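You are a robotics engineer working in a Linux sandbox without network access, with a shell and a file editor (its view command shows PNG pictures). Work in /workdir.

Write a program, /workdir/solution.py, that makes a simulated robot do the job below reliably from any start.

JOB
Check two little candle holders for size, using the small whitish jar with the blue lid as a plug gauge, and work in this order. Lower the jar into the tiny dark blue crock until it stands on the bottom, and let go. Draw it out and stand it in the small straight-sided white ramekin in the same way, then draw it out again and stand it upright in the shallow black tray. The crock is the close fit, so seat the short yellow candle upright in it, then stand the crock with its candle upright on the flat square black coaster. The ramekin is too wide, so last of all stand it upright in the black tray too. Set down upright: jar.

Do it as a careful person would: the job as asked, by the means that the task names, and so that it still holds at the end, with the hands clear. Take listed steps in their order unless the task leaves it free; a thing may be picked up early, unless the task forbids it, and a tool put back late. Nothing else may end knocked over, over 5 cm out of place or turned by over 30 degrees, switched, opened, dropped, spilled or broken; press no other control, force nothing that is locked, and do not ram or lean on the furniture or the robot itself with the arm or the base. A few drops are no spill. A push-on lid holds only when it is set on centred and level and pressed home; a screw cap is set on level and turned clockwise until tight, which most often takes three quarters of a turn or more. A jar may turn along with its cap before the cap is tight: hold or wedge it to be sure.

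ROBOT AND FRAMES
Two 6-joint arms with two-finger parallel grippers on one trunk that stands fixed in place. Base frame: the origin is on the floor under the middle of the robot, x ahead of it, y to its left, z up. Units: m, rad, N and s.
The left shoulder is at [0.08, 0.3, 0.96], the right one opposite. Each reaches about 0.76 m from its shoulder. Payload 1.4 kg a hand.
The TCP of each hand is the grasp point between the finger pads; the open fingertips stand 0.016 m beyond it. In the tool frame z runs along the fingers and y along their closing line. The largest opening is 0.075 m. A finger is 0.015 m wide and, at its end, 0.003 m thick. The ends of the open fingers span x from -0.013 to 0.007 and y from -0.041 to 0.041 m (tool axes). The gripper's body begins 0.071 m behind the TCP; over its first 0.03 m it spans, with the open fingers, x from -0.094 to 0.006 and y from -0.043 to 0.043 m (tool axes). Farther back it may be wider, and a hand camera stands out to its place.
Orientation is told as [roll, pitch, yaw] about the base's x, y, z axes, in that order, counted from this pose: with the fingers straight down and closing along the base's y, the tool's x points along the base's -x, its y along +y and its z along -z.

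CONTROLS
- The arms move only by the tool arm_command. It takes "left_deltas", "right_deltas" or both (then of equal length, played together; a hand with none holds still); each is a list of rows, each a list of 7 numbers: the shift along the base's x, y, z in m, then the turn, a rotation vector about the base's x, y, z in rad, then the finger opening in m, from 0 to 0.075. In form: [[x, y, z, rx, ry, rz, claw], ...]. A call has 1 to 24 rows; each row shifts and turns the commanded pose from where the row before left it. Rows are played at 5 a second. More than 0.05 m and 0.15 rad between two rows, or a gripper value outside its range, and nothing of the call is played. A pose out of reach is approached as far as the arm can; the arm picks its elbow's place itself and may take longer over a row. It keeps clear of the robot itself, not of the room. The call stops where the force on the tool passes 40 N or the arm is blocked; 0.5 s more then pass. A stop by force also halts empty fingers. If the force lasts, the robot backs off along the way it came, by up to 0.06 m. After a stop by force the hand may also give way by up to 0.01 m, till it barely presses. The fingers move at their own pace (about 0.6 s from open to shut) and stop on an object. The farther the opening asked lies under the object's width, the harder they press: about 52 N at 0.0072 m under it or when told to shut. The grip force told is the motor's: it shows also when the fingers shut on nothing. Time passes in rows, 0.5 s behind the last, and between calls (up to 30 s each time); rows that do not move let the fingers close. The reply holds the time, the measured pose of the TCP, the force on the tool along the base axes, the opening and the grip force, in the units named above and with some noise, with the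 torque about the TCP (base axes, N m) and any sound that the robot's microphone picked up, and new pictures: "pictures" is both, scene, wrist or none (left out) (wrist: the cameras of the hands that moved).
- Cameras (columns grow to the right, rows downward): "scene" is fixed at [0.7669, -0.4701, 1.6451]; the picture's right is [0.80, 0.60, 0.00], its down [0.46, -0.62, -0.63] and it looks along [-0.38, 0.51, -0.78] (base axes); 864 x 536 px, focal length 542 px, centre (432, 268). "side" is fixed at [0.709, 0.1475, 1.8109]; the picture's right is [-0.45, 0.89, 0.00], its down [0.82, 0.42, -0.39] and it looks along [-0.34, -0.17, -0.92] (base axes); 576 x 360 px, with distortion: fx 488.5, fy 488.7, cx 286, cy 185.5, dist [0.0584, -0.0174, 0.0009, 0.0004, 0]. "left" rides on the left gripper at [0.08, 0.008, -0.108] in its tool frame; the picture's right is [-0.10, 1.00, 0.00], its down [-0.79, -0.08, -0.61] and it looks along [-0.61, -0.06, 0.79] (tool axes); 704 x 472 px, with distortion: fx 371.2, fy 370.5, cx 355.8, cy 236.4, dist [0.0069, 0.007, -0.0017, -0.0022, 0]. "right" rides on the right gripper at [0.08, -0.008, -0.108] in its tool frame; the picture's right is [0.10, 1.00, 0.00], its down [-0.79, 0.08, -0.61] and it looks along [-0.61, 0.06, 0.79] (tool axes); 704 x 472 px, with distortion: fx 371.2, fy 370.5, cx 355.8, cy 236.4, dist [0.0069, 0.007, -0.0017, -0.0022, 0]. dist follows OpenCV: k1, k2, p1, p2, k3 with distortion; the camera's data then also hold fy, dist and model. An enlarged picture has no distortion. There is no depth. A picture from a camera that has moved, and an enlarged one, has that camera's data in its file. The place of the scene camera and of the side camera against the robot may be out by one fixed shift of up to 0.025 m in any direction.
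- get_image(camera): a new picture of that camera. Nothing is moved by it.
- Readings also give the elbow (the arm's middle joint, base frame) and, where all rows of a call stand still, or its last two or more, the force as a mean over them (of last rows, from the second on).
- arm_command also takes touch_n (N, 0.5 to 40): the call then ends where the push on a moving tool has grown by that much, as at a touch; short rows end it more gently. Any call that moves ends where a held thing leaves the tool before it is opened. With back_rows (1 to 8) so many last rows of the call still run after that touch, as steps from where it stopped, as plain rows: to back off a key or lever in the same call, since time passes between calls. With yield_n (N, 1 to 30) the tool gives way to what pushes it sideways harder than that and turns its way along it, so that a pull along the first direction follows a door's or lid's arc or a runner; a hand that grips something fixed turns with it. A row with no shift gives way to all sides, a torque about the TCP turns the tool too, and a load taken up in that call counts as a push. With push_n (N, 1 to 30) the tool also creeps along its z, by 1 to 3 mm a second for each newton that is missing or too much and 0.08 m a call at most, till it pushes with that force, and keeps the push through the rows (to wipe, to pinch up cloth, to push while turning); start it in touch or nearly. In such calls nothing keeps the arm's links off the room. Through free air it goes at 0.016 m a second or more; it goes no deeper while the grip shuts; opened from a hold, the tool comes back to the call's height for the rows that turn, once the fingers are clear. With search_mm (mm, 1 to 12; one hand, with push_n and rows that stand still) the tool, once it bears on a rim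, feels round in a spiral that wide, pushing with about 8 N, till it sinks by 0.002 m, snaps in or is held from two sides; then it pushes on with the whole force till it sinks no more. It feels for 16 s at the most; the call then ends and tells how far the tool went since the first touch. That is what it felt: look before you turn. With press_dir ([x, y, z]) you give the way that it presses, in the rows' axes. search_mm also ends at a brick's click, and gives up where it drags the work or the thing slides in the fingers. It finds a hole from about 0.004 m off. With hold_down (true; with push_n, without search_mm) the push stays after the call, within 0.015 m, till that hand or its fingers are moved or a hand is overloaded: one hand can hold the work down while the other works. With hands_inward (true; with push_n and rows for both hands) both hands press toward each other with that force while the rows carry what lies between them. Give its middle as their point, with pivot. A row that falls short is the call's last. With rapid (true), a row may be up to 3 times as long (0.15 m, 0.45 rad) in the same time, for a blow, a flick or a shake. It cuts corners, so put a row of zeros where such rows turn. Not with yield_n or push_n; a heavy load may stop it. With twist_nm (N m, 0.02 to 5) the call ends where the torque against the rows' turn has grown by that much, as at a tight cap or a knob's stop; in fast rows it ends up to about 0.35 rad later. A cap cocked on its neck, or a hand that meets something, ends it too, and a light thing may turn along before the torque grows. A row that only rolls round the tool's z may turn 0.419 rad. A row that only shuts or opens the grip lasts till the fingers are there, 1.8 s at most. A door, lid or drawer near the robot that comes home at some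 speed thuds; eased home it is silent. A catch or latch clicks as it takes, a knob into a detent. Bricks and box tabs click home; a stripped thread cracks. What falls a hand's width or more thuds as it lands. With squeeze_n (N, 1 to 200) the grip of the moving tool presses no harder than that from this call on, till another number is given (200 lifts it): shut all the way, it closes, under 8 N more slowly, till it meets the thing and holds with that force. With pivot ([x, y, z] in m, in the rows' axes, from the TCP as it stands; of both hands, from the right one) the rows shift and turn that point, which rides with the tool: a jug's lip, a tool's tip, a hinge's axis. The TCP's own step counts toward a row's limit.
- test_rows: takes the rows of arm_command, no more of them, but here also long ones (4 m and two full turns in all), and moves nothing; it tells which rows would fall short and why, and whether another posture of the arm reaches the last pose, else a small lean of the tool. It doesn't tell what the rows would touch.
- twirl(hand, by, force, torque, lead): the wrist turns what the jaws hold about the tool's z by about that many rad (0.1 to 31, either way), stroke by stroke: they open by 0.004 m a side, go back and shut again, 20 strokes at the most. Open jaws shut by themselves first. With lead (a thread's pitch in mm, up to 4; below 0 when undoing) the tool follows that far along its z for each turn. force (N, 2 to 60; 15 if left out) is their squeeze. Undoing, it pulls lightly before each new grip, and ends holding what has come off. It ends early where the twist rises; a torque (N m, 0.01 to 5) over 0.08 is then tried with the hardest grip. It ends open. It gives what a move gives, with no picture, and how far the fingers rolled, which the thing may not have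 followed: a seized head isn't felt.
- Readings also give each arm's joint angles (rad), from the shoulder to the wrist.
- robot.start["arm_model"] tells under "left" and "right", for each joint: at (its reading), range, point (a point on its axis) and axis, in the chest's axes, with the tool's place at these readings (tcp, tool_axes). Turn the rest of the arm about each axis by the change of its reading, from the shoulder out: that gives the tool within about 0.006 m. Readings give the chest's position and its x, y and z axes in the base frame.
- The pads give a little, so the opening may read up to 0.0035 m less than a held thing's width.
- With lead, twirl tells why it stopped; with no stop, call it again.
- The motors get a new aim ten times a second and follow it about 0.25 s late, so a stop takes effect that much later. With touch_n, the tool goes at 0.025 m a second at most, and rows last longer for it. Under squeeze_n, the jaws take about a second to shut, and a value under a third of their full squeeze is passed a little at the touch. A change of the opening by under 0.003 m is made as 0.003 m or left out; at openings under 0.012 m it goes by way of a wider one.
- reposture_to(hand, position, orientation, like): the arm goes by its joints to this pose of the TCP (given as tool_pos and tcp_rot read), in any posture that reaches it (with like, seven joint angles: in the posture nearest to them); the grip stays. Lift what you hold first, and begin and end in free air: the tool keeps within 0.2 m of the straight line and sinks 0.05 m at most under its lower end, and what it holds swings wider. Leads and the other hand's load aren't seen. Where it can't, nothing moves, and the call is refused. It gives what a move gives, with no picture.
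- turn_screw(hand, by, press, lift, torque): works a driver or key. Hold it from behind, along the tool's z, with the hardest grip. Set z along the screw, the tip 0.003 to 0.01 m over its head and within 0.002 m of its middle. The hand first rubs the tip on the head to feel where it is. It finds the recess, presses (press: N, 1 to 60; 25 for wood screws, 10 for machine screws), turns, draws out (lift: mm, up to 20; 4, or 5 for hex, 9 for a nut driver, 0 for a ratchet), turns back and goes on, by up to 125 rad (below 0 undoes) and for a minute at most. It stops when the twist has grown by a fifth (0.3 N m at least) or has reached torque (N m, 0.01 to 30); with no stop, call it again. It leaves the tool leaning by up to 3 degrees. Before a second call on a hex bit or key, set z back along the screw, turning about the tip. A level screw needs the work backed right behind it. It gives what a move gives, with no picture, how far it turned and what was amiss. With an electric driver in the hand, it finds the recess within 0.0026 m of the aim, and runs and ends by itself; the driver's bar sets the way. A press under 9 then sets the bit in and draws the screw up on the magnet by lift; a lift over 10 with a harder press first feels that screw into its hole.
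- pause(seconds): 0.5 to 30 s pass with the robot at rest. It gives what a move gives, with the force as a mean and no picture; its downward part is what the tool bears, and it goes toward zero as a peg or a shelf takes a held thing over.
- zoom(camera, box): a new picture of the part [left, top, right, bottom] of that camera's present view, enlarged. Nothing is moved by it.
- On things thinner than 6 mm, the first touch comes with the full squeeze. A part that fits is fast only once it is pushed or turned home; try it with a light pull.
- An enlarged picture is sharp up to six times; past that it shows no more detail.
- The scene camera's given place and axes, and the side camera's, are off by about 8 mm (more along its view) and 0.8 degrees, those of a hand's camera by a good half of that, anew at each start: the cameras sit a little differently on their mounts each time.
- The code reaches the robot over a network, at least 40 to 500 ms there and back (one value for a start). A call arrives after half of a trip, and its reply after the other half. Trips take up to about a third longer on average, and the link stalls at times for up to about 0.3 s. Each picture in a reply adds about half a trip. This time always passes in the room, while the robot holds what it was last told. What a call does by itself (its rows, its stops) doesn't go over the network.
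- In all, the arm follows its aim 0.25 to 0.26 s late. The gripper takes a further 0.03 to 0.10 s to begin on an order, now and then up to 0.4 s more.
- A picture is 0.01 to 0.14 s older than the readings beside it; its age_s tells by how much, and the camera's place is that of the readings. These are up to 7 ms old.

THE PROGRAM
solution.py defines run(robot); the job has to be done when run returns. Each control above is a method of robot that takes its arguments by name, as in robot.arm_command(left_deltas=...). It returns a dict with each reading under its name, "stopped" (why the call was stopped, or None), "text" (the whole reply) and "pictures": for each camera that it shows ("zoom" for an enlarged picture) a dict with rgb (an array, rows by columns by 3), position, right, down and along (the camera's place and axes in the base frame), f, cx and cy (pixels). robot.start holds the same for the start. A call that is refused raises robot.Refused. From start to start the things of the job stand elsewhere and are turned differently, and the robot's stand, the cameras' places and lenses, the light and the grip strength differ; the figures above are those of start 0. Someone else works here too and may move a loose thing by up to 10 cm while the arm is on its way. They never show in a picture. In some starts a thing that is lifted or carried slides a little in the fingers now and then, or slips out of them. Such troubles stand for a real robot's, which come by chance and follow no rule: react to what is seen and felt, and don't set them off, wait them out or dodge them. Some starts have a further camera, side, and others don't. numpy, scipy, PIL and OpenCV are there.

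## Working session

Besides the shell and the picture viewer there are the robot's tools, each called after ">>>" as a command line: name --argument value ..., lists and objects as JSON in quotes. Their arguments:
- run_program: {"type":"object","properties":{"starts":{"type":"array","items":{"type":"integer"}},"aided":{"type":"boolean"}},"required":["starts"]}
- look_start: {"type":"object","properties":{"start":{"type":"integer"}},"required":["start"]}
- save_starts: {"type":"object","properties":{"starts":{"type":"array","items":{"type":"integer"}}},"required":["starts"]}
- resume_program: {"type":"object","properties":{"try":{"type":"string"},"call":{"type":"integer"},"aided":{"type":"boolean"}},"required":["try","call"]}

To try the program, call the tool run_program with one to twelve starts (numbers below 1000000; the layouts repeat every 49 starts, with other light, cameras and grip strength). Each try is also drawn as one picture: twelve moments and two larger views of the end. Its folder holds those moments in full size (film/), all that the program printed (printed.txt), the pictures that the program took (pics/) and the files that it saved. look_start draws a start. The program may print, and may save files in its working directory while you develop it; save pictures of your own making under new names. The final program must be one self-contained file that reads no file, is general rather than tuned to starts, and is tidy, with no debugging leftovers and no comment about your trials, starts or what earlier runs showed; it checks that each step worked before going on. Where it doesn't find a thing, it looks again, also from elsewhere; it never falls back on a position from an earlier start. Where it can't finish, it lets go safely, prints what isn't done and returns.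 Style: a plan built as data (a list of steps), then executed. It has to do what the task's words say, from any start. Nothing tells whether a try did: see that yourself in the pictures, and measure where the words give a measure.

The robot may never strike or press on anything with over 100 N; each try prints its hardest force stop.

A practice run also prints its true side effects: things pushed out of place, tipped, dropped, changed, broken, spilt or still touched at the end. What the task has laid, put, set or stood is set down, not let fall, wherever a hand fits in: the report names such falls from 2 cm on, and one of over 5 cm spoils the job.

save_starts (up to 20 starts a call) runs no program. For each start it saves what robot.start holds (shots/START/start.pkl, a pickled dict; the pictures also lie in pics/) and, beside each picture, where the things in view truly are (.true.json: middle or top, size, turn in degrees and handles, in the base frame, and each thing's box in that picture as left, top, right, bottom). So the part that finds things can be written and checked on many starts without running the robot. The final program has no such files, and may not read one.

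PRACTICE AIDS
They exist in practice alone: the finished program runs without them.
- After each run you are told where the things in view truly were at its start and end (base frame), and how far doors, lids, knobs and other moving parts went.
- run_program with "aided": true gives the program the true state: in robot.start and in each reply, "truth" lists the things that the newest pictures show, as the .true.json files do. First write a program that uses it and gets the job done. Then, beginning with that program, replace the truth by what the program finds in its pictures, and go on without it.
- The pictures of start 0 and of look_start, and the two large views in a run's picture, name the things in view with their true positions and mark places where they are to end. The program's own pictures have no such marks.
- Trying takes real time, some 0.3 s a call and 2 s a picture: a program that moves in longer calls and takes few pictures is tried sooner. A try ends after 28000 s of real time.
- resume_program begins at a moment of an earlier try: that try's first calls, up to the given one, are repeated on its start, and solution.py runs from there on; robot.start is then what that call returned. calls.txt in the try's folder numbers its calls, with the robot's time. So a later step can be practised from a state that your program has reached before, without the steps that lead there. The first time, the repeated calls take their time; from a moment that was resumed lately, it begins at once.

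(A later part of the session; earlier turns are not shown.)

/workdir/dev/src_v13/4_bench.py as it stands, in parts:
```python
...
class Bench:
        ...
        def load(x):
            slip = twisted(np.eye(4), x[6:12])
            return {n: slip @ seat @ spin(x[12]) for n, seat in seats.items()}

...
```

>>> run_program --starts '[150,155,160,166,172,176,181,185,188,193]'

```text
start 150: the program ran to its end; ended at 419 s after 261 calls; force stops 0; side effects: none; picture: runs/048_start150/film.png
truly, at the start (base frame, m): miniature jar middle [0.492, -0.083, 0.917], turned 9.0 degrees; blue pot top [0.621, -0.273, 0.886], turned 147.0 degrees; ramekin top [0.604, 0.132, 0.888], turned 96.0 degrees; black drip tray middle [0.523, 0.319, 0.892], turned -120.0 degrees; votive candle middle [0.568, -0.055, 0.905], turned 82.0 degrees; miniature blue crock middle [0.621, -0.273, 0.908], turned 147.0 degrees; slate coaster middle [0.449, -0.327, 0.884], turned 30.0 degrees; ramekin middle [0.604, 0.132, 0.897], turned 96.0 degrees; canning table right drawer middle [0.606, -0.243, 0.743], slid to 0.0 (shut 0.0, open 0.36); canning table middle drawer middle [0.606, 0.35, 0.743], slid to 0.0 (shut 0.0, open 0.36); half-frozen pork cube middle [0.737, 0.403, 0.898], turned 150.0 degrees
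truly, at the end (base frame, m): miniature jar middle [0.551, 0.359, 0.921], turned 69.0 degrees; blue pot top [0.458, -0.328, 0.894], turned 150.0 degrees; ramekin top [0.514, 0.275, 0.892], turned 107.0 degrees; black drip tray middle [0.523, 0.319, 0.892], turned -120.0 degrees; votive candle middle [0.46, -0.327, 0.919], turned 55.0 degrees; miniature blue crock middle [0.458, -0.328, 0.916], turned 150.0 degrees; slate coaster middle [0.449, -0.327, 0.884], turned 30.0 degrees; ramekin middle [0.514, 0.275, 0.901], turned 107.0 degrees
truly, parts that move: canning table right drawer slides from 0 (shut) to 360 (open) mm: 0 at the start, 0 to 0 on the way, 0 at the end; canning table middle drawer slides from 0 (shut) to 360 (open) mm: 0 at the start, 0 to 0 on the way, 0 at the end; citrus press lever turns from 0 (shut) to 85 (open) degrees: 0 at the start, 0 to 0 on the way, 0 at the end; tortilla press lever turns from 0 (shut) to 100 (open) degrees: -0 at the start, -0 to -0 on the way, -0 at the end

start 155: the program ran to its end; ended at 509 s after 272 calls; force stops 0; side effects: none; picture: runs/048_start155/film.png
truly, at the start (base frame, m): miniature jar middle [0.501, 0.039, 0.917], turned 24.0 degrees; blue pot top [0.702, -0.154, 0.886], turned -85.0 degrees; ramekin top [0.642, 0.108, 0.888], turned 63.0 degrees; black drip tray middle [0.56, 0.295, 0.892], turned -41.0 degrees; votive candle middle [0.585, -0.044, 0.905], turned -97.0 degrees; miniature blue crock middle [0.702, -0.154, 0.908], turned -85.0 degrees; slate coaster middle [0.665, -0.301, 0.884], turned -33.0 degrees; ramekin middle [0.642, 0.108, 0.897], turned 63.0 degrees; canning table middle drawer middle [0.656, 0.45, 0.743], slid to 0.0 (shut 0.0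, open 0.36); canning table right drawer middle [0.656, -0.143, 0.743], slid to 0.0 (shut 0.0, open 0.36); juice glass middle [0.81, -0.25, 0.925], turned -90.0 degrees; half-frozen pork cube middle [0.787, 0.503, 0.898], turned 150.0 degrees; half-frozen pork cube middle [0.81, 0.464, 0.898], turned -90.0 degrees
truly, at the end (base frame, m): miniature jar middle [0.607, 0.243, 0.921], turned 35.0 degrees; blue pot top [0.666, -0.301, 0.894], turned -95.0 degrees; ramekin top [0.528, 0.326, 0.892], turned 83.0 degrees; black drip tray middle [0.56, 0.295, 0.892], turned -41.0 degrees; votive candle middle [0.667, -0.3, 0.919], turned -128.0 degrees; miniature blue crock middle [0.666, -0.301, 0.916], turned -95.0 degrees; slate coaster middle [0.665, -0.301, 0.884], turned -33.0 degrees; ramekin middle [0.528, 0.326, 0.901], turned 83.0 degrees
truly, parts that move: canning table middle drawer slides from 0 (shut) to 360 (open) mm: 0 at the start, 0 to 0 on the way, 0 at the end; canning table right drawer slides from 0 (shut) to 360 (open) mm: 0 at the start, 0 to 0 on the way, 0 at the end; citrus press lever turns from 0 (shut) to 85 (open) degrees: 0 at the start, 0 to 0 on the way, 0 at the end

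start 160: the program ran to its end; ended at 575 s after 354 calls; force stops 0; side effects: none; picture: runs/048_start160/film.png
truly, at the start (base frame, m): miniature jar middle [0.532, 0.08, 0.917], turned -146.0 degrees; blue pot top [0.618, 0.061, 0.886], turned 178.0 degrees; ramekin top [0.625, 0.158, 0.888], turned -83.0 degrees; black drip tray middle [0.611, 0.418, 0.892], turned -87.0 degrees; votive candle middle [0.567, -0.023, 0.905], turned -47.0 degrees; miniature blue crock middle [0.618, 0.061, 0.908], turned 178.0 degrees; slate coaster middle [0.704, -0.094, 0.884], turned -23.0 degrees; ramekin middle [0.625, 0.158, 0.897], turned -83.0 degrees; canning table middle drawer middle [0.656, 0.5, 0.743], slid to 0.0 (shut 0.0, open 0.36); canning table right drawer middle [0.656, -0.093, 0.743], slid to 0.0 (shut 0.0, open 0.36); juice glass middle [0.81, -0.2, 0.925], turned -90.0 degrees
truly, at the end (base frame, m): miniature jar middle [0.627, 0.486, 0.921], turned -104.0 degrees; blue pot top [0.706, -0.095, 0.894], turned 168.0 degrees; ramekin top [0.611, 0.374, 0.892], turned -62.0 degrees; black drip tray middle [0.611, 0.418, 0.892], turned -87.0 degrees; votive candle middle [0.707, -0.095, 0.919], turned -36.0 degrees; miniature blue crock middle [0.706, -0.095, 0.916], turned 168.0 degrees; slate coaster middle [0.704, -0.094, 0.884], turned -23.0 degrees; ramekin middle [0.611, 0.374, 0.901], turned -62.0 degrees
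truly, parts that move: canning table middle drawer slides from 0 (shut) to 360 (open) mm: 0 at the start, 0 to 0 on the way, 0 at the end; canning table right drawer slides from 0 (shut) to 360 (open) mm: 0 at the start, 0 to 0 on the way, 0 at the end; tortilla press lever turns from 0 (shut) to 100 (open) degrees: -0 at the start, -0 to -0 on the way, -0 at the end; citrus press lever turns from 0 (shut) to 85 (open) degrees: 0 at the start, 0 to 0 on the way, 0 at the end
Setback: the crock has been moved.

start 166: the program ran to its end; ended at 513 s after 313 calls; force stops 0; side effects: none; picture: runs/048_start166/film.png
truly, at the start (base frame, m): miniature jar middle [0.58, 0.073, 0.917], turned -130.0 degrees; blue pot top [0.738, -0.064, 0.886], turned 81.0 degrees; ramekin top [0.66, 0.12, 0.888], turned 90.0 degrees; black drip tray middle [0.598, 0.334, 0.892], turned 62.0 degrees; votive candle middle [0.561, -0.015, 0.905], turned -137.0 degrees; miniature blue crock middle [0.738, -0.064, 0.908], turned 81.0 degrees; slate coaster middle [0.522, -0.261, 0.884], turned 123.0 degrees; ramekin middle [0.66, 0.12, 0.897], turned 90.0 degrees; canning table middle drawer middle [0.656, 0.45, 0.743], slid to 0.0 (shut 0.0, open 0.36); canning table right drawer middle [0.656, -0.143, 0.743], slid to 0.0 (shut 0.0, open 0.36); juice glass middle [0.81, -0.25, 0.925], turned -90.0 degrees; half-frozen pork cube middle [0.787, 0.503, 0.898], turned 150.0 degrees; half-frozen pork cube middle [0.81, 0.464, 0.898], turned -90.0 degrees
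truly, at the end (base frame, m): miniature jar middle [0.616, 0.381, 0.921], turned -100.0 degrees; blue pot top [0.529, -0.261, 0.894], turned 69.0 degrees; ramekin top [0.588, 0.289, 0.892], turned 111.0 degrees; black drip tray middle [0.598, 0.334, 0.892], turned 62.0 degrees; votive candle middle [0.53, -0.262, 0.919], turned -167.0 degrees; miniature blue crock middle [0.529, -0.261, 0.916], turned 69.0 degrees; slate coaster middle [0.522, -0.261, 0.884], turned 123.0 degrees; ramekin middle [0.588, 0.289, 0.901], turned 111.0 degrees
truly, parts that move: canning table middle drawer slides from 0 (shut) to 360 (open) mm: 0 at the start, 0 to 0 on the way, 0 at the end; canning table right drawer slides from 0 (shut) to 360 (open) mm: 0 at the start, 0 to 0 on the way, 0 at the end; citrus press lever turns from 0 (shut) to 85 (open) degrees: 0 at the start, 0 to 0 on the way, 0 at the end

start 172: the program ran to its end; ended at 493 s after 320 calls; force stops 0; side effects: none; picture: runs/048_start172/film.png
truly, at the start (base frame, m): miniature jar middle [0.573, -0.017, 0.917], turned -57.0 degrees; blue pot top [0.737, -0.077, 0.886], turned 5.0 degrees; ramekin top [0.669, 0.09, 0.888], turned -110.0 degrees; black drip tray middle [0.626, 0.375, 0.892], turned -100.0 degrees; votive candle middle [0.478, -0.014, 0.905], turned 17.0 degrees; miniature blue crock middle [0.737, -0.077, 0.908], turned 5.0 degrees; slate coaster middle [0.538, -0.164, 0.884], turned 23.0 degrees; ramekin middle [0.669, 0.09, 0.897], turned -110.0 degrees; canning table right drawer middle [0.656, -0.143, 0.743], slid to 0.0 (shut 0.0, open 0.36); canning table middle drawer middle [0.656, 0.45, 0.743], slid to 0.0 (shut 0.0, open 0.36); juice glass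 middle [0.81, -0.25, 0.925], turned -90.0 degrees; half-frozen pork cube middle [0.787, 0.503, 0.898], turned 150.0 degrees; half-frozen pork cube middle [0.81, 0.464, 0.898], turned -90.0 degrees
truly, at the end (base frame, m): miniature jar middle [0.626, 0.308, 0.921], turned -16.0 degrees; blue pot top [0.545, -0.165, 0.894], turned -7.0 degrees; ramekin top [0.653, 0.419, 0.892], turned -81.0 degrees; black drip tray middle [0.626, 0.375, 0.892], turned -100.0 degrees; votive candle middle [0.546, -0.164, 0.919], turned -4.0 degrees; miniature blue crock middle [0.545, -0.165, 0.916], turned -7.0 degrees; slate coaster middle [0.538, -0.164, 0.884], turned 23.0 degrees; ramekin middle [0.653, 0.419, 0.901], turned -81.0 degrees
truly, parts that move: canning table right drawer slides from 0 (shut) to 360 (open) mm: 0 at the start, 0 to 0 on the way, 0 at the end; canning table middle drawer slides from 0 (shut) to 360 (open) mm: 0 at the start, 0 to 0 on the way, 0 at the end; citrus press lever turns from 0 (shut) to 85 (open) degrees: 0 at the start, 0 to 0 on the way, 0 at the end; tortilla press lever turns from 0 (shut) to 100 (open) degrees: -0 at the start, -0 to -0 on the way, -0 at the end

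start 176: the program ran to its end; ended at 895 s after 454 calls; force stops 0; side effects: none; picture: runs/048_start176/film.png
truly, at the start (base frame, m): miniature jar middle [0.576, 0.178, 0.917], turned -64.0 degrees; blue pot top [0.655, 0.039, 0.886], turned -52.0 degrees; ramekin top [0.671, 0.174, 0.888], turned -50.0 degrees; black drip tray middle [0.573, 0.453, 0.892], turned 69.0 degrees; votive candle middle [0.499, -0.118, 0.905], turned 176.0 degrees; miniature blue crock middle [0.655, 0.039, 0.908], turned -52.0 degrees; slate coaster middle [0.631, -0.141, 0.884], turned 129.0 degrees; ramekin middle [0.671, 0.174, 0.897], turned -50.0 degrees; canning table middle drawer middle [0.656, 0.5, 0.743], slid to 0.0 (shut 0.0, open 0.36); canning table right drawer middle [0.656, -0.093, 0.743], slid to 0.0 (shut 0.0, open 0.36); juice glass middle [0.81, -0.2, 0.925], turned -90.0 degrees
truly, at the end (base frame, m): miniature jar middle [0.597, 0.5, 0.921], turned -168.0 degrees; blue pot top [0.634, -0.141, 0.894], turned 148.0 degrees; ramekin top [0.576, 0.41, 0.892], turned -26.0 degrees; black drip tray middle [0.573, 0.453, 0.892], turned 69.0 degrees; votive candle middle [0.634, -0.142, 0.919], turned 165.0 degrees; miniature blue crock middle [0.634, -0.141, 0.916], turned 148.0 degrees; slate coaster middle [0.631, -0.141, 0.884], turned 129.0 degrees; ramekin middle [0.576, 0.41, 0.901], turned -26.0 degrees
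truly, parts that move: canning table middle drawer slides from 0 (shut) to 360 (open) mm: 0 at the start, 0 to 0 on the way, 0 at the end; canning table right drawer slides from 0 (shut) to 360 (open) mm: 0 at the start, 0 to 0 on the way, 0 at the end; citrus press lever turns from 0 (shut) to 85 (open) degrees: 0 at the start, 0 to 0 on the way, 0 at the end; tortilla press lever turns from 0 (shut) to 100 (open) degrees: -0 at the start, -0 to -0 on the way, -0 at the end
Setback: the jar has slipped out of the fingers.
Setback: the jar has slipped out of the fingers.
Setback: the crock is not where it should be.

start 181: the program ran to its end; ended at 459 s after 309 calls; force stops 0; side effects: none; picture: runs/048_start181/film.png
truly, at the start (base frame, m): miniature jar middle [0.628, -0.035, 0.917], turned 176.0 degrees; blue pot top [0.743, -0.069, 0.886], turned 71.0 degrees; ramekin top [0.634, 0.078, 0.888], turned 39.0 degrees; black drip tray middle [0.583, 0.35, 0.892], turned 176.0 degrees; votive candle middle [0.501, 0.008, 0.905], turned -42.0 degrees; miniature blue crock middle [0.743, -0.069, 0.908], turned 71.0 degrees; slate coaster middle [0.576, -0.187, 0.884], turned 145.0 degrees; ramekin middle [0.634, 0.078, 0.897], turned 39.0 degrees; canning table middle drawer middle [0.656, 0.45, 0.743], slid to 0.0 (shut 0.0, open 0.36); canning table right drawer middle [0.656, -0.143, 0.743], slid to 0.0 (shut 0.0, open 0.36); juice glass middle [0.81, -0.25, 0.925], turned -90.0 degrees; half-frozen pork cube middle [0.787, 0.503, 0.898], turned 150.0 degrees; half-frozen pork cube middle [0.81, 0.464, 0.898], turned -90.0 degrees
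truly, at the end (base frame, m): miniature jar middle [0.634, 0.359, 0.921], turned -134.0 degrees; blue pot top [0.579, -0.186, 0.894], turned 71.0 degrees; ramekin top [0.542, 0.355, 0.892], turned 69.0 degrees; black drip tray middle [0.583, 0.35, 0.892], turned 176.0 degrees; votive candle middle [0.58, -0.187, 0.919], turned -92.0 degrees; miniature blue crock middle [0.579, -0.187, 0.916], turned 71.0 degrees; slate coaster middle [0.576, -0.187, 0.884], turned 145.0 degrees; ramekin middle [0.542, 0.355, 0.901], turned 69.0 degrees
truly, parts that move: canning table middle drawer slides from 0 (shut) to 360 (open) mm: 0 at the start, 0 to 0 on the way, 0 at the end; canning table right drawer slides from 0 (shut) to 360 (open) mm: 0 at the start, 0 to 0 on the way, 0 at the end; citrus press lever turns from 0 (shut) to 85 (open) degrees: 0 at the start, 0 to 0 on the way, 0 at the end
Setback: the candle has been moved.

start 185: the program ran to its end; ended at 2776 s after 763 calls; force stops 0; side effects: miniature jar broken; spilled 53 ml or g; miniature jar was dropped, not set down; something was spilt; picture: runs/048_start185/film.png
truly, at the start (base frame, m): miniature jar middle [0.544, 0.056, 0.917], turned 25.0 degrees; blue pot top [0.721, -0.145, 0.886], turned 146.0 degrees; ramekin top [0.63, 0.042, 0.888], turned -103.0 degrees; black drip tray middle [0.548, 0.202, 0.892], turned 156.0 degrees; votive candle middle [0.518, -0.144, 0.905], turned 46.0 degrees; miniature blue crock middle [0.721, -0.145, 0.908], turned 146.0 degrees; slate coaster middle [0.562, -0.249, 0.884], turned 96.0 degrees; ramekin middle [0.63, 0.042, 0.897], turned -103.0 degrees; canning table middle drawer middle [0.656, 0.4, 0.743], slid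 to 0.0 (shut 0.0, open 0.36); canning table right drawer middle [0.656, -0.193, 0.743], slid to 0.0 (shut 0.0, open 0.36); juice glass middle [0.81, -0.3, 0.925], turned -90.0 degrees; half-frozen pork cube middle [0.787, 0.453, 0.898], turned 150.0 degrees; half-frozen pork cube middle [0.81, 0.414, 0.898], turned -90.0 degrees; pork dish middle [0.81, 0.44, 0.895], turned -90.0 degrees
truly, at the end (base frame, m): miniature jar middle [-8.589, 167.618, -59.969], turned -169.0 degrees; blue pot top [0.567, -0.034, 0.886], turned 155.0 degrees; ramekin top [0.58, 0.071, 0.888], turned -126.0 degrees; black drip tray middle [0.535, 0.209, 0.892], turned 152.0 degrees; votive candle middle [0.518, -0.144, 0.905], turned 46.0 degrees; miniature blue crock middle [0.567, -0.034, 0.908], turned 155.0 degrees; slate coaster middle [0.562, -0.249, 0.884], turned 96.0 degrees; ramekin middle [0.58, 0.071, 0.897], turned -126.0 degrees
truly, parts that move: canning table middle drawer slides from 0 (shut) to 360 (open) mm: 0 at the start, 0 to 0 on the way, 0 at the end; canning table right drawer slides from 0 (shut) to 360 (open) mm: 0 at the start, 0 to 0 on the way, 0 at the end; citrus press lever turns from 0 (shut) to 85 (open) degrees: 0 at the start, 0 to 0 on the way, 0 at the end; tortilla press lever turns from 0 (shut) to 100 (open) degrees: -0 at the start, -0 to -0 on the way, -0 at the end
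Setback: the jar has slipped out of the fingers.
Setback: the jar has slipped out of the fingers.
Setback: the jar is not where it should be.
Setback: the jar is not where it should be.
Setback: the jar is not where it should be.
Setback: the jar is not where it should be.
Setback: no hand can move the jar.
Setback: the jar is not where it should be.
Setback: the jar is not where it should be.
Setback: the jar is not where it should be.
Setback: the fingers did not close on the jar.
Setback: the jar is not where it should be.
Setback: the left hand was held up.
Setback: no hand can move the jar.
Not done: standing the jar in or on the tray.
Not done: standing the candle in or on the crock.
Not done: standing the crock in or on the coaster.
Not done: standing the ramekin in or on the tray.

start 188: the program ran to its end; ended at 457 s after 307 calls; force stops 0; side effects: none; picture: runs/048_start188/film.png
truly, at the start (base frame, m): miniature jar middle [0.49, -0.049, 0.917], turned 24.0 degrees; blue pot top [0.615, -0.081, 0.886], turned -19.0 degrees; ramekin top [0.571, 0.004, 0.888], turned 2.0 degrees; black drip tray middle [0.56, 0.264, 0.892], turned 129.0 degrees; votive candle middle [0.459, -0.299, 0.905], turned 141.0 degrees; miniature blue crock middle [0.615, -0.081, 0.908], turned -19.0 degrees; slate coaster middle [0.475, -0.19, 0.884], turned -68.0 degrees; ramekin middle [0.571, 0.004, 0.897], turned 2.0 degrees; canning table middle drawer middle [0.606, 0.35, 0.743], slid to 0.0 (shut 0.0, open 0.36); canning table right drawer middle [0.606, -0.243, 0.743], slid to 0.0 (shut 0.0, open 0.36); half-frozen pork cube middle [0.737, 0.403, 0.898], turned 150.0 degrees
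truly, at the end (base frame, m): miniature jar middle [0.609, 0.21, 0.921], turned 51.0 degrees; blue pot top [0.484, -0.188, 0.894], turned -23.0 degrees; ramekin top [0.548, 0.307, 0.892], turned 31.0 degrees; black drip tray middle [0.56, 0.264, 0.892], turned 129.0 degrees; votive candle middle [0.486, -0.189, 0.919], turned 157.0 degrees; miniature blue crock middle [0.484, -0.188, 0.916], turned -23.0 degrees; slate coaster middle [0.475, -0.19, 0.884], turned -68.0 degrees; ramekin middle [0.548, 0.307, 0.901], turned 31.0 degrees
truly, parts that move: canning table middle drawer slides from 0 (shut) to 360 (open) mm: 0 at the start, 0 to 0 on the way, 0 at the end; canning table right drawer slides from 0 (shut) to 360 (open) mm: 0 at the start, 0 to 0 on the way, 0 at the end; citrus press lever turns from 0 (shut) to 85 (open) degrees: 0 at the start, 0 to 0 on the way, 0 at the end
Setback: the jar has been moved.
Setback: the crock is not where it should be.
Setback: the crock is not where it should be.

start 193: the program ran to its end; ended at 457 s after 292 calls; force stops 0; side effects: none; picture: runs/048_start193/film.png
truly, at the start (base frame, m): miniature jar middle [0.468, -0.04, 0.917], turned -108.0 degrees; blue pot top [0.56, -0.045, 0.886], turned 132.0 degrees; ramekin top [0.596, 0.071, 0.888], turned 39.0 degrees; black drip tray middle [0.51, 0.258, 0.892], turned -29.0 degrees; votive candle middle [0.416, -0.125, 0.905], turned -91.0 degrees; miniature blue crock middle [0.56, -0.045, 0.908], turned 132.0 degrees; slate coaster middle [0.508, -0.169, 0.884], turned 104.0 degrees; ramekin middle [0.596, 0.071, 0.897], turned 39.0 degrees; canning table middle drawer middle [0.606, 0.45, 0.743], slid to 0.0 (shut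 0.0, open 0.36); canning table right drawer middle [0.606, -0.143, 0.743], slid to 0.0 (shut 0.0, open 0.36)
truly, at the end (base frame, m): miniature jar middle [0.566, 0.216, 0.921], turned -69.0 degrees; blue pot top [0.514, -0.168, 0.894], turned 125.0 degrees; ramekin top [0.474, 0.28, 0.892], turned 59.0 degrees; black drip tray middle [0.51, 0.258, 0.892], turned -29.0 degrees; votive candle middle [0.515, -0.169, 0.919], turned -101.0 degrees; miniature blue crock middle [0.514, -0.168, 0.916], turned 125.0 degrees; slate coaster middle [0.508, -0.169, 0.884], turned 104.0 degrees; ramekin middle [0.474, 0.28, 0.901], turned 59.0 degrees
truly, parts that move: canning table middle drawer slides from 0 (shut) to 360 (open) mm: 0 at the start, 0 to 0 on the way, 0 at the end; canning table right drawer slides from 0 (shut) to 360 (open) mm: 0 at the start, 0 to 0 on the way, 0 at the end; citrus press lever turns from 0 (shut) to 85 (open) degrees: 0 at the start, 0 to 0 on the way, 0 at the end; tortilla press lever turns from 0 (shut) to 100 (open) degrees: -0 at the start, -0 to -0 on the way, -0 at the end
```

View /workdir/runs/048_start185/film.png

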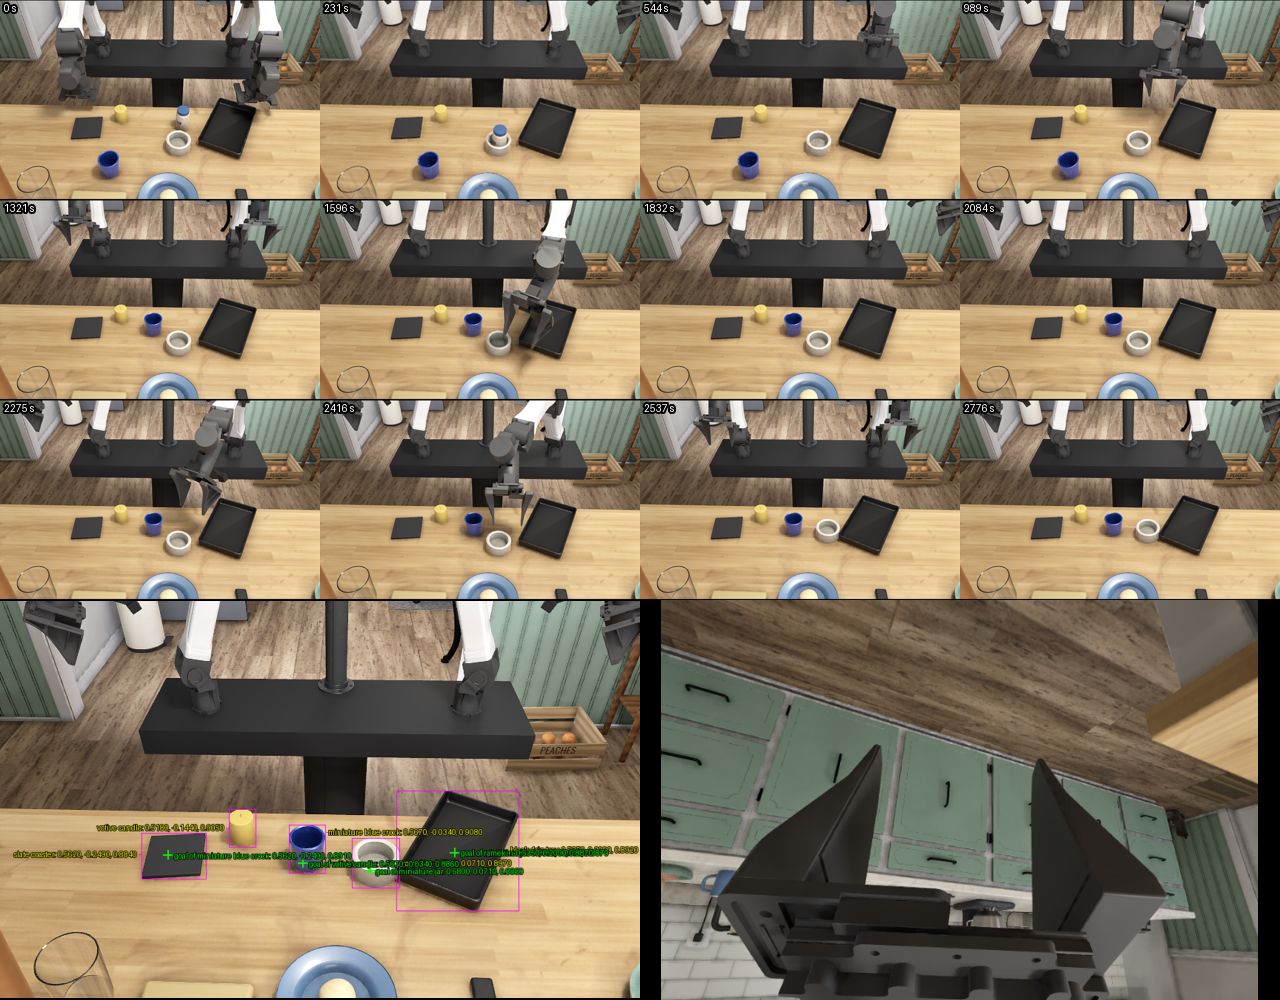

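```bash
tail -16 /tmp/bash_jobs.1000/be68b2a8d35d/stdout; cd /workdir/runs/048_start185; ls pics | grep png | tr '\n' ' '; head -c 600 calls.txt; ls
```

```text
177 gap 2 [-94.   0. -82.] candle top in tool [-109.   -5.  -90.] limb 71 [-1.8, 1.7, -0.7
179 gap 14 [-94.   0. -82.] candle top in tool [-122.   -5. -101.] limb 80 [0.0, 0.6, 1.3]
180 gap 14 [-94.   0. -98.] candle top in tool [-125.   -3. -110.] limb 80 [-6.0, 5.1, -0.
     10 BAD
    193 OK 
/tmp/l0.txt:BAD 4 1 jar [ 0.62 -0.02] -116 ramekin:15 crock:3 jar:59 51s
/tmp/l0.txt:BAD 8 5 crock [ 0.71 -0.18]  111 crock:72 21s
/tmp/l0.txt:BAD 20 1 jar [ 0.66 -0.05]  -78 crock:1 candle:1 ramekin:1 jar:74 48s
/tmp/l0.txt:BAD 26 2 jar [0.68 0.1 ]  -73 ramekin:1 jar:163Ls 8s
/tmp/l0.txt:BAD 28 4 crock [ 0.69 -0.05]  -78 crock:129 17s
/tmp/l0.txt:BAD 34 0 crock [0.71 0.01] -166 jar:1 ramekin:1 crock:79 76s
/tmp/l1.txt:BAD 19 0 crock [ 0.7  -0.03]  125 crock:81 18s
/tmp/l1.txt:BAD 19 3 jar [0.64 0.2 ]   61 ramekin:3 jar:148 41s
/tmp/l1.txt:BAD 25 2 jar [0.59 0.12]  -62 ramekin:4 crock:1 jar:87L 55s
/tmp/l1.txt:BAD 27 2 jar [0.69 0.18]  -17 ramekin:1 jar:88L 80s
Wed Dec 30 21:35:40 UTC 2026
000_left.png 000_right.png 000_scene.png 000_side.png 004_scene.png 005_scene.png 009_scene.png 010_right.png 013_scene.png 014_right.png 017_right.png 022_right.png 042_scene.png 043_zoom.png 048_scene.png 049_right.png 056_right.png 059_right.png 075_scene.png 076_right.png 082_right.png 089_right.png 092_right.png 104_right.png 107_scene.png 108_right.png 111_right.png 114_right.png 128_scene.png 129_right.png 135_right.png 139_right.png 142_right.png 150_right.png 156_scene.png 157_left.png 159_scene.png 160_left.png 163_left.png 168_left.png 188_scene.png 189_zoom.png 193_scene.png 194_zoom.png 198_scene.png 199_zoom.png 204_left.png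 205_zoom.png 208_left.png 209_zoom.png 211_left.png 212_zoom.png 218_right.png 219_zoom.png 221_right.png 222_zoom.png 225_right.png 226_zoom.png 232_scene.png 233_zoom.png 234_left.png 237_scene.png 238_zoom.png 241_scene.png 242_zoom.png 245_scene.png 246_zoom.png 250_left.png 251_zoom.png 254_left.png 255_zoom.png 257_left.png 258_zoom.png 263_right.png 264_zoom.png 266_right.png 267_zoom.png 269_right.png 270_zoom.png 276_scene.png 277_zoom.png 278_left.png 281_scene.png 282_zoom.png 285_scene.png 286_zoom.png 289_scene.png 290_zoom.png 295_left.png 296_zoom.png 298_left.png 301_left.png 302_zoom.png 306_right.png 307_zoom.png 309_right.png 310_zoom.png 313_right.png 314_zoom.png 319_scene.png 320_zoom.png 321_left.png 323_scene.png 324_zoom.png 325_left.png 328_scene.png 329_zoom.png 332_scene.png 333_zoom.png 336_scene.png 337_zoom.png 341_left.png 342_zoom.png 344_left.png 345_zoom.png 348_left.png 349_zoom.png 353_right.png 354_zoom.png 356_right.png 357_zoom.png 359_right.png 360_zoom.png 366_scene.png 367_zoom.png 368_left.png 371_scene.png 372_zoom.png 375_scene.png 376_zoom.png 379_scene.png 380_zoom.png 385_left.png 386_zoom.png 388_left.png 389_zoom.png 391_left.png 392_zoom.png 397_right.png 398_zoom.png 400_right.png 402_right.png 403_zoom.png 405_scene.png 406_zoom.png 407_right.png 409_scene.png 410_zoom.png 411_right.png 414_right.png 417_right.png 428_scene.png 429_zoom.png 430_zoom.png 431_right.png 435_right.png 439_right.png 447_right.png 450_scene.png 451_zoom.png 452_zoom.png 455_scene.png 456_zoom.png 457_zoom.png 460_scene.png 461_zoom.png 462_zoom.png 467_left.png 469_left.png 471_left.png 472_zoom.png 477_right.png 478_zoom.png 480_right.png 481_zoom.png 483_scene.png 484_zoom.png 485_right.png 487_scene.png 488_zoom.png 489_zoom.png 490_right.png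 493_right.png 496_right.png 501_scene.png 502_zoom.png 505_scene.png 506_zoom.png 509_scene.png 510_zoom.png 514_left.png 515_zoom.png 517_left.png 519_left.png 520_zoom.png 522_scene.png 523_zoom.png 524_zoom.png 525_left.png 527_scene.png 528_zoom.png 529_zoom.png 530_zoom.png 531_left.png 534_scene.png 535_zoom.png 536_zoom.png 539_scene.png 540_zoom.png 541_zoom.png 544_scene.png 545_zoom.png 546_zoom.png 550_left.png 551_zoom.png 553_left.png 554_zoom.png 556_left.png 557_zoom.png 561_right.png 562_zoom.png 565_right.png 566_zoom.png 568_right.png 569_zoom.png 574_scene.png 575_zoom.png 576_zoom.png 577_zoom.png 578_left.png 581_scene.png 582_zoom.png 583_zoom.png 586_scene.png 587_zoom.png 588_zoom.png 591_scene.png 592_zoom.png 593_zoom.png 599_left.png 600_zoom.png 602_left.png 603_zoom.png 605_left.png 606_zoom.png 610_right.png 611_zoom.png 614_right.png 615_zoom.png 620_scene.png 621_left.png 623_scene.png 624_left.png 627_left.png 630_left.png 635_left.png 645_left.png 653_left.png 664_scene.png 665_zoom.png 666_zoom.png 669_scene.png 670_zoom.png 671_zoom.png 674_scene.png 675_zoom.png 676_zoom.png 681_left.png 682_zoom.png 684_left.png 685_zoom.png 687_left.png 688_zoom.png 693_scene.png 694_zoom.png 695_right.png 700_scene.png 701_zoom.png 702_left.png 705_scene.png 706_zoom.png 709_scene.png 710_zoom.png 713_scene.png 714_zoom.png 718_left.png 719_zoom.png 721_left.png 722_zoom.png 724_left.png 725_zoom.png 727_scene.png 728_zoom.png 729_zoom.png 730_left.png 736_left.png 742_left.png 754_scene.png 755_zoom.png 756_zoom.png 757_zoom.png 760_scene.png 761_zoom.png 762_zoom.png 763_zoom.png 766_scene.png 767_zoom.png 768_zoom.png 769_zoom.png 775_left.png 776_zoom.png 778_left.png 779_zoom.png 781_left.png 785_right.png 786_zoom.png 788_right.png 789_zoom.png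 795_scene.png 796_zoom.png 797_zoom.png 798_left.png 803_scene.png 804_zoom.png 805_zoom.png 806_right.png 1 15.0 s arm_command
2 19.7 s arm_command
3 19.9 s get_image
4 30.6 s get_image
5 37.0 s arm_command
6 40.9 s arm_command
7 41.1 s get_image
8 41.7 s get_image
9 49.1 s arm_command
10 49.3 s get_image
11 49.9 s get_image
12 51.8 s arm_command
13 53.0 s arm_command
14 53.2 s get_image
15 54.8 s arm_command
16 55.7 s arm_command
17 56.6 s arm_command
18 56.8 s get_image
19 58.2 s arm_command
20 59.1 s arm_command
21 60.0 s arm_command
22 61.0 s arm_command
23 61.9 s arm_command
24 65.0 s arm_command
25 66.1 s arm_command
26 67.2 s arm_command
27 68.3 s arm_command
28 69.3 s arm_command
29 72.2 scalls.txt
film
film.png
pics
printed.txt
solution.py
```

```bash
cd /workdir/runs/048_start185; grep -n "" calls.txt | sed -n 135,170p | cut -d: -f2 | tr '\n' ';'; python3 - <<'E'
import cv2,numpy as np,json
a=[cv2.resize(cv2.imread('pics/'+n),(576,360)) for n in('159_scene.png','168_left.png','188_scene.png','189_zoom.png','193_scene.png','194_zoom.png')]
cv2.imwrite('/tmp/k.png',np.vstack([np.hstack(a[:2]),np.hstack(a[2:4]),np.hstack(a[4:])]))
print(json.load(open('pics/168_left.json')))
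E
```

```text
135 252.1 s arm_command;136 252.3 s get_image;137 252.9 s get_image;138 255.0 s arm_command;139 255.9 s arm_command;140 256.1 s get_image;141 257.8 s arm_command;142 258.7 s arm_command;143 259.6 s arm_command;144 260.5 s arm_command;145 260.8 s get_image;146 262.2 s arm_command;147 263.1 s arm_command;148 264.0 s arm_command;149 265.1 s arm_command;150 266.0 s arm_command;151 266.9 s arm_command;152 268.0 s arm_command;153 271.1 s arm_command;154 272.2 s arm_command;155 273.5 s arm_command;156 274.6 s arm_command;157 275.5 s arm_command;158 279.9 s arm_command;159 281.8 s arm_command;160 284.0 s arm_command;161 289.8 s arm_command;162 292.9 s arm_command;163 293.2 s get_image;164 297.5 s zoom;165 307.1 s arm_command;166 312.1 s arm_command;167 312.3 s get_image;168 316.3 s zoom;169 325.6 s arm_command;170 330.8 s arm_command;{'position': [0.5086, 0.0947, 0.9575], 'right': [0.3919, 0.9177, 0.064], 'down': [-0.059, -0.0444, 0.9973], 'along': [0.9181, -0.3947, 0.0368], 'f': 371.2, 'cx': 355.8, 'cy': 236.4, 'fy': 370.5, 'dist': [0.0069, 0.007, -0.0017, -0.0022, 0], 'model': 'radial', 'age_s': 0.048}
```

View /tmp/k.png

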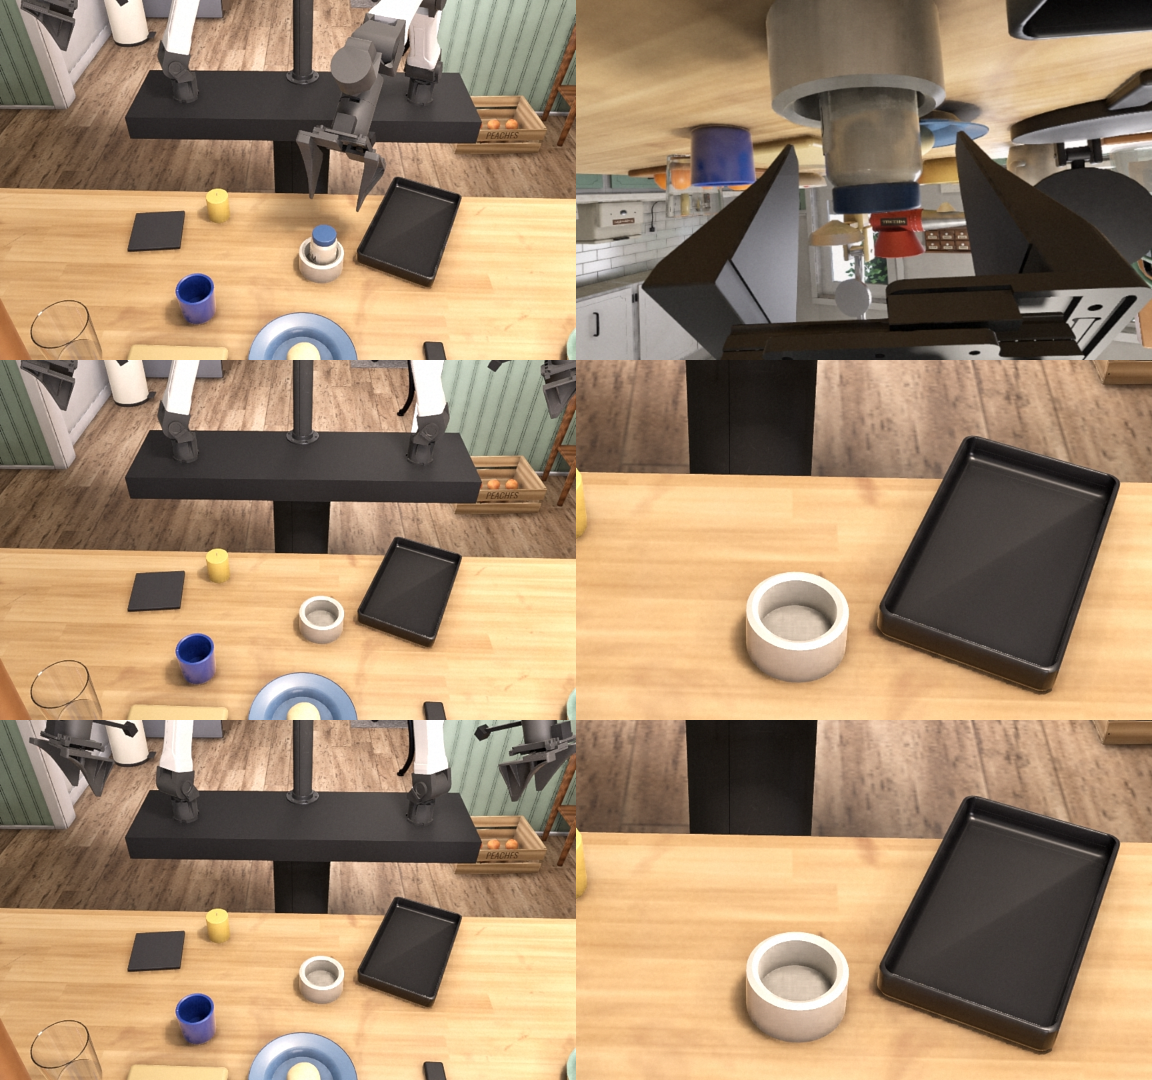

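```bash
cd /workdir && cat dev/slips.py dev/falls.py dev/drop.py; python3 dev/slips.py 2>&1 | tail -50; python3 dev/falls.py | tail -70
```

```text
import glob,re
tot=0
for d in sorted(glob.glob('/workdir/runs/*/dbg.txt')):
    L=open(d).read().split('\n')
    if any(l.startswith('DROP') or l.startswith('KNOCK') for l in L): continue
    tot+=1
    for i,l in enumerate(L):
        if l.startswith('SETBACK') and 'slipped' in l:
            mv=[x for x in L[:i] if x.startswith('MOVE')]; 
            j=max([k for k in range(i) if re.match(r'  c\d+ .* n6 d\[0.0 0.0 0.0\]',L[k])] or [0])
            cs=[x for x in L[j:i] if x.startswith('  c')]
            t=[int(re.search(r' t(\d+)',x).group(1)) for x in cs]
            got=[list(map(float,re.search(r'got\[(.*?)\]',x).group(1).split())) for x in cs]
            s=[round(sum(g[k] for g in got)) for k in range(3)]
            h=[x for x in L[i:] if x.startswith('HUNT') or 'truetilt' in x]
            print(d.split('/')[-2],mv[-1][5:32] if mv else '','| after',t[-1]-t[0] if t else '','s moved',s,'|',re.findall(r'true.*',h[0])[0][:30] if h else '')
print(tot)
import glob,re
seen=set()
for d in sorted(glob.glob('/workdir/runs/*/dbg.txt')):
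    L=open(d).read().split('\n')
    for i,l in enumerate(L):
        if l.startswith('SETBACK') and 'slipped' in l:
            name=l.split()[3]; art=any(x.startswith('DROP') for x in L[max(0,i-6):i])
            nxt=[k for k in range(i+1,len(L)) if L[k].startswith('MOVE')]; 
            h=[x for x in L[i:(nxt[0] if nxt else None)] if x.startswith('HUNT') and ' '+name+' ' in x]
            if not h: continue
            m=re.search(r'true \[(.*?)\] (\S+)',h[0]); 
            if not m or len(m.group(1).split())<3: continue
            print('ART' if art else 'NAT',d.split('/')[-2],name,m.group(1),m.group(2))


# ======== development: open the fingers during a carry, to practise finding and standing up a fallen thing
_cmd=Hand.command
def _command(h,rows,**o):
    st=_D.drop; rng=st['rng']
    if h.load and h.held==st['what'] and not st['done'] and len(rows)>=20 and h.laden:
        st['carry']+=1
        if st['carry']>=st['at']:
            k=int(rng.integers(3,17)); rows=np.array(rows)[:k+2]; w=h.opening+0.006
            d=[[*map(float,r),0.0 if i<k else w] for i,r in enumerate(rows)]
            h.take_readings(h.robot.arm_command(**{h.side+'_deltas':d})); st['done']=1
            _say('DROP',h.held,'row',k,_f((h.pose@h.load[h.held])[:3,3],1000,0))
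            return _cmd(h,np.zeros((5,6)))
    return _cmd(h,rows,**o)
Hand.command=_command
_co=Worker.carry_out
def _carry(s,step,put_aside):
    st=_D.drop
    if st['done']==1:
        st['done']=2
        if all(t.get('tilt',0)<8 for t in _D.truth.values()) and st['tries']<4: st.update(done=0,tries=st['tries']+1); _say('UPRIGHT, again')
    _co(s,step,put_aside)
    if st['done']: _say('RECOVERED'); raise SystemExit
Worker.carry_out=_carry
_run2=run
def run(robot):
    rng=np.random.default_rng(int(abs(robot.start['left_tool_pos'][0])*1e6)+_SEED)
    _D.drop=dict(rng=rng,what=_WHAT[rng.integers(len(_WHAT))],done=0,carry=0,tries=0); _D.drop['at']=rng.choice([1,1,2,2,3]) if _D.drop['what']=='jar' else 1
    try: _run2(robot)
    except SystemExit: print('recovered')
009_start7 left jar > ramekin [0 0 0]  | after 11 s moved [-55, 148, 63] | 
009_start8 right jar > ramekin [0 0 0] | after 3 s moved [1, -1, 21] | 
016_start12 right candle > crock [0 0 0 | after 4 s moved [40, 4, 83] | 
025_start19 left jar > crock [0 0 0] ti | after 6 s moved [-13, 38, 80] | truetilt 0
025_start19 right crock > coaster [0 0  | after 5 s moved [6, -77, 77] | truetilt 0 candle axis[0.00 0.
025_start19 right crock > coaster [0 0  | after 5 s moved [4, 4, 24] | truetilt 0 candle axis[0.71 0.
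025_start19 right crock > coaster [0 0  | after 7 s moved [-21, -153, 115] | truetilt 0 candle axis[0.00 0.
025_start23 left jar > crock [0 0 0] ti | after 4 s moved [45, -18, 110] | truetilt 90
025_start26 right candle > crock [0 0 0 | after 16 s moved [132, -68, 66] | truetilt 0
027_start30 right jar > ramekin [0 0 0] | after 13 s moved [-48, 83, 69] | truetilt 59
027_start31 left jar > ramekin [0 0 0]  | after 10 s moved [-23, 32, 90] | truetilt 90
027_start31 left jar > None [525 300 88 | after 11 s moved [20, -69, 50] | truetilt 90
027_start31 left jar > ramekin [0 0 0]  | after 6 s moved [24, 28, 47] | truetilt 0 tray axis[0.00 0.00
035_start81 left ramekin > tray [45 -12 | after 13 s moved [-306, 134, 77] | true [335 442 897] 0
037_start99 right crock > coaster [0 0  | after 7 s moved [-62, -30, 41] | true [609 -130 907] 88
037_start99 right crock > None [425 -22 | after 4 s moved [4, 0, 35] | true [626 -118 907] 89
039_start116 left jar > tray [45 12 0] t | after 6 s moved [2, 0, 50] | true [614 80 929] 34
039_start117 left jar > crock [0 0 0] ti | after 5 s moved [10, 52, 54] | true [581 86 917] 0
043_start124 right crock > coaster [0 0  | after 7 s moved [-93, -19, 35] | true [595 -84 912] 19
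043_start124 left ramekin > tray [-45 0  | after 7 s moved [-65, 77, 55] | true [539 130 897] 0
043_start127 left jar > crock [0 0 0] ti | after 8 s moved [43, -57, 73] | true [584 189 901] 90
043_start129 left jar > tray [45 -12 0]  | after 11 s moved [-197, 63, 48] | true [652 246 925] 0
98
ART 031_start71 candle 525 -40 905 0
ART 031_start71 candle 520 -43 905 0
ART 031_start71 candle 507 -64 905 0
ART 031_start71 candle 511 -87 905 0
ART 031_start71 candle 507 -122 905 0
ART 031_start72 candle 541 24 905 0
ART 031_start72 candle 511 16 905 0
ART 031_start72 candle 519 82 905 0
ART 031_start72 candle 551 98 905 0
ART 031_start72 candle 516 90 905 0
ART 031_start73 jar 606 -1 901 90
ART 032_start66 crock 598 -216 908 0
ART 032_start66 crock 555 -202 907 88
ART 033_start62 crock 585 0 907 88
ART 033_start66 crock 602 -213 908 0
ART 033_start66 crock 587 -225 914 44
ART 033_start77 crock 546 -90 906 88
NAT 035_start81 ramekin 335 442 897 0
NAT 037_start99 crock 609 -130 907 88
NAT 037_start99 crock 626 -118 907 89
NAT 039_start116 jar 614 80 929 34
NAT 039_start117 jar 581 86 917 0
NAT 043_start124 crock 595 -84 912 19
NAT 043_start124 ramekin 539 130 897 0
NAT 043_start127 jar 584 189 901 90
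NAT 043_start129 jar 652 246 925 0
NAT 047_start138 jar 627 64 925 0
ART 047_start138 jar -8637 167644 -60000 90
ART 047_start139 candle 541 -261 900 90
ART 047_start140 jar 568 -8 917 0
ART 047_start140 jar 572 40 917 0
ART 047_start140 jar 562 106 901 90
ART 047_start141 candle 570 -144 905 0
ART 047_start141 candle 586 -140 905 0
ART 047_start141 candle 583 -183 905 0
ART 047_start141 candle 586 -142 905 0
ART 047_start141 candle 581 -128 905 0
ART 047_start142 candle 529 8 905 0
ART 047_start142 candle 561 1 905 0
ART 047_start142 candle 563 -8 905 0
ART 047_start142 candle 563 -7 905 0
ART 047_start142 candle 572 20 905 0
ART 047_start143 candle 606 -102 905 0
ART 047_start143 candle 610 -103 905 0
ART 047_start143 candle 622 -150 905 0
ART 047_start143 candle 621 -133 905 0
ART 047_start143 candle 612 -128 905 0
ART 047_start144 candle 497 -89 905 0
ART 047_start144 candle 485 -79 905 0
ART 047_start144 candle 486 -84 905 0
ART 047_start144 candle 500 -81 905 0
ART 047_start144 candle 509 -78 905 0
ART 047_start145 jar 539 252 917 0
ART 047_start146 jar 469 148 931 50
NAT 047_start146 jar 490 62 917 0
ART 047_start147 candle 523 -211 905 0
ART 047_start147 candle 526 -203 905 0
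ART 047_start147 candle 518 -202 905 0
ART 047_start147 candle 537 -237 905 0
ART 047_start147 candle 530 -208 905 0
ART 047_start148 candle 534 -126 905 0
ART 047_start148 candle 605 -157 905 0
ART 047_start148 candle 605 -180 905 0
ART 047_start148 candle 618 -196 905 0
ART 047_start148 candle 616 -197 905 0
ART 047_start149 candle 492 -211 905 0
ART 047_start149 candle 492 -173 905 0
ART 047_start149 candle 444 -177 905 0
ART 047_start149 candle 473 -130 905 0
ART 047_start149 candle 460 -135 905 0
```

```bash
cd /workdir && cat > solution.py <<'E'
def run(robot):
    print(robot.start['text'][:1500])
    for k in range(3):
        a = robot.get_image(camera='scene')
        print([(t['name'], t.get('centre'), t.get('tilt')) for t in a.get('truth', []) if 'jar' in t['name']])
E
sed -n 120,140p runs/046_start41/calls.txt | tr '\n' ';'
```

```text
120 200.4 s arm_command;121 201.6 s arm_command;122 202.7 s arm_command;123 203.9 s arm_command;124 207.3 s arm_command;125 209.3 s arm_command;126 211.4 s arm_command;127 217.2 s arm_command;128 221.2 s arm_command;129 221.4 s get_image;130 225.8 s zoom;131 243.9 s get_image;132 247.8 s zoom;133 263.7 s get_image;134 267.4 s zoom;135 287.9 s arm_command;136 291.0 s arm_command;137 291.3 s get_image;138 291.9 s get_image;139 311.3 s arm_command;140 313.3 s arm_command;
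```

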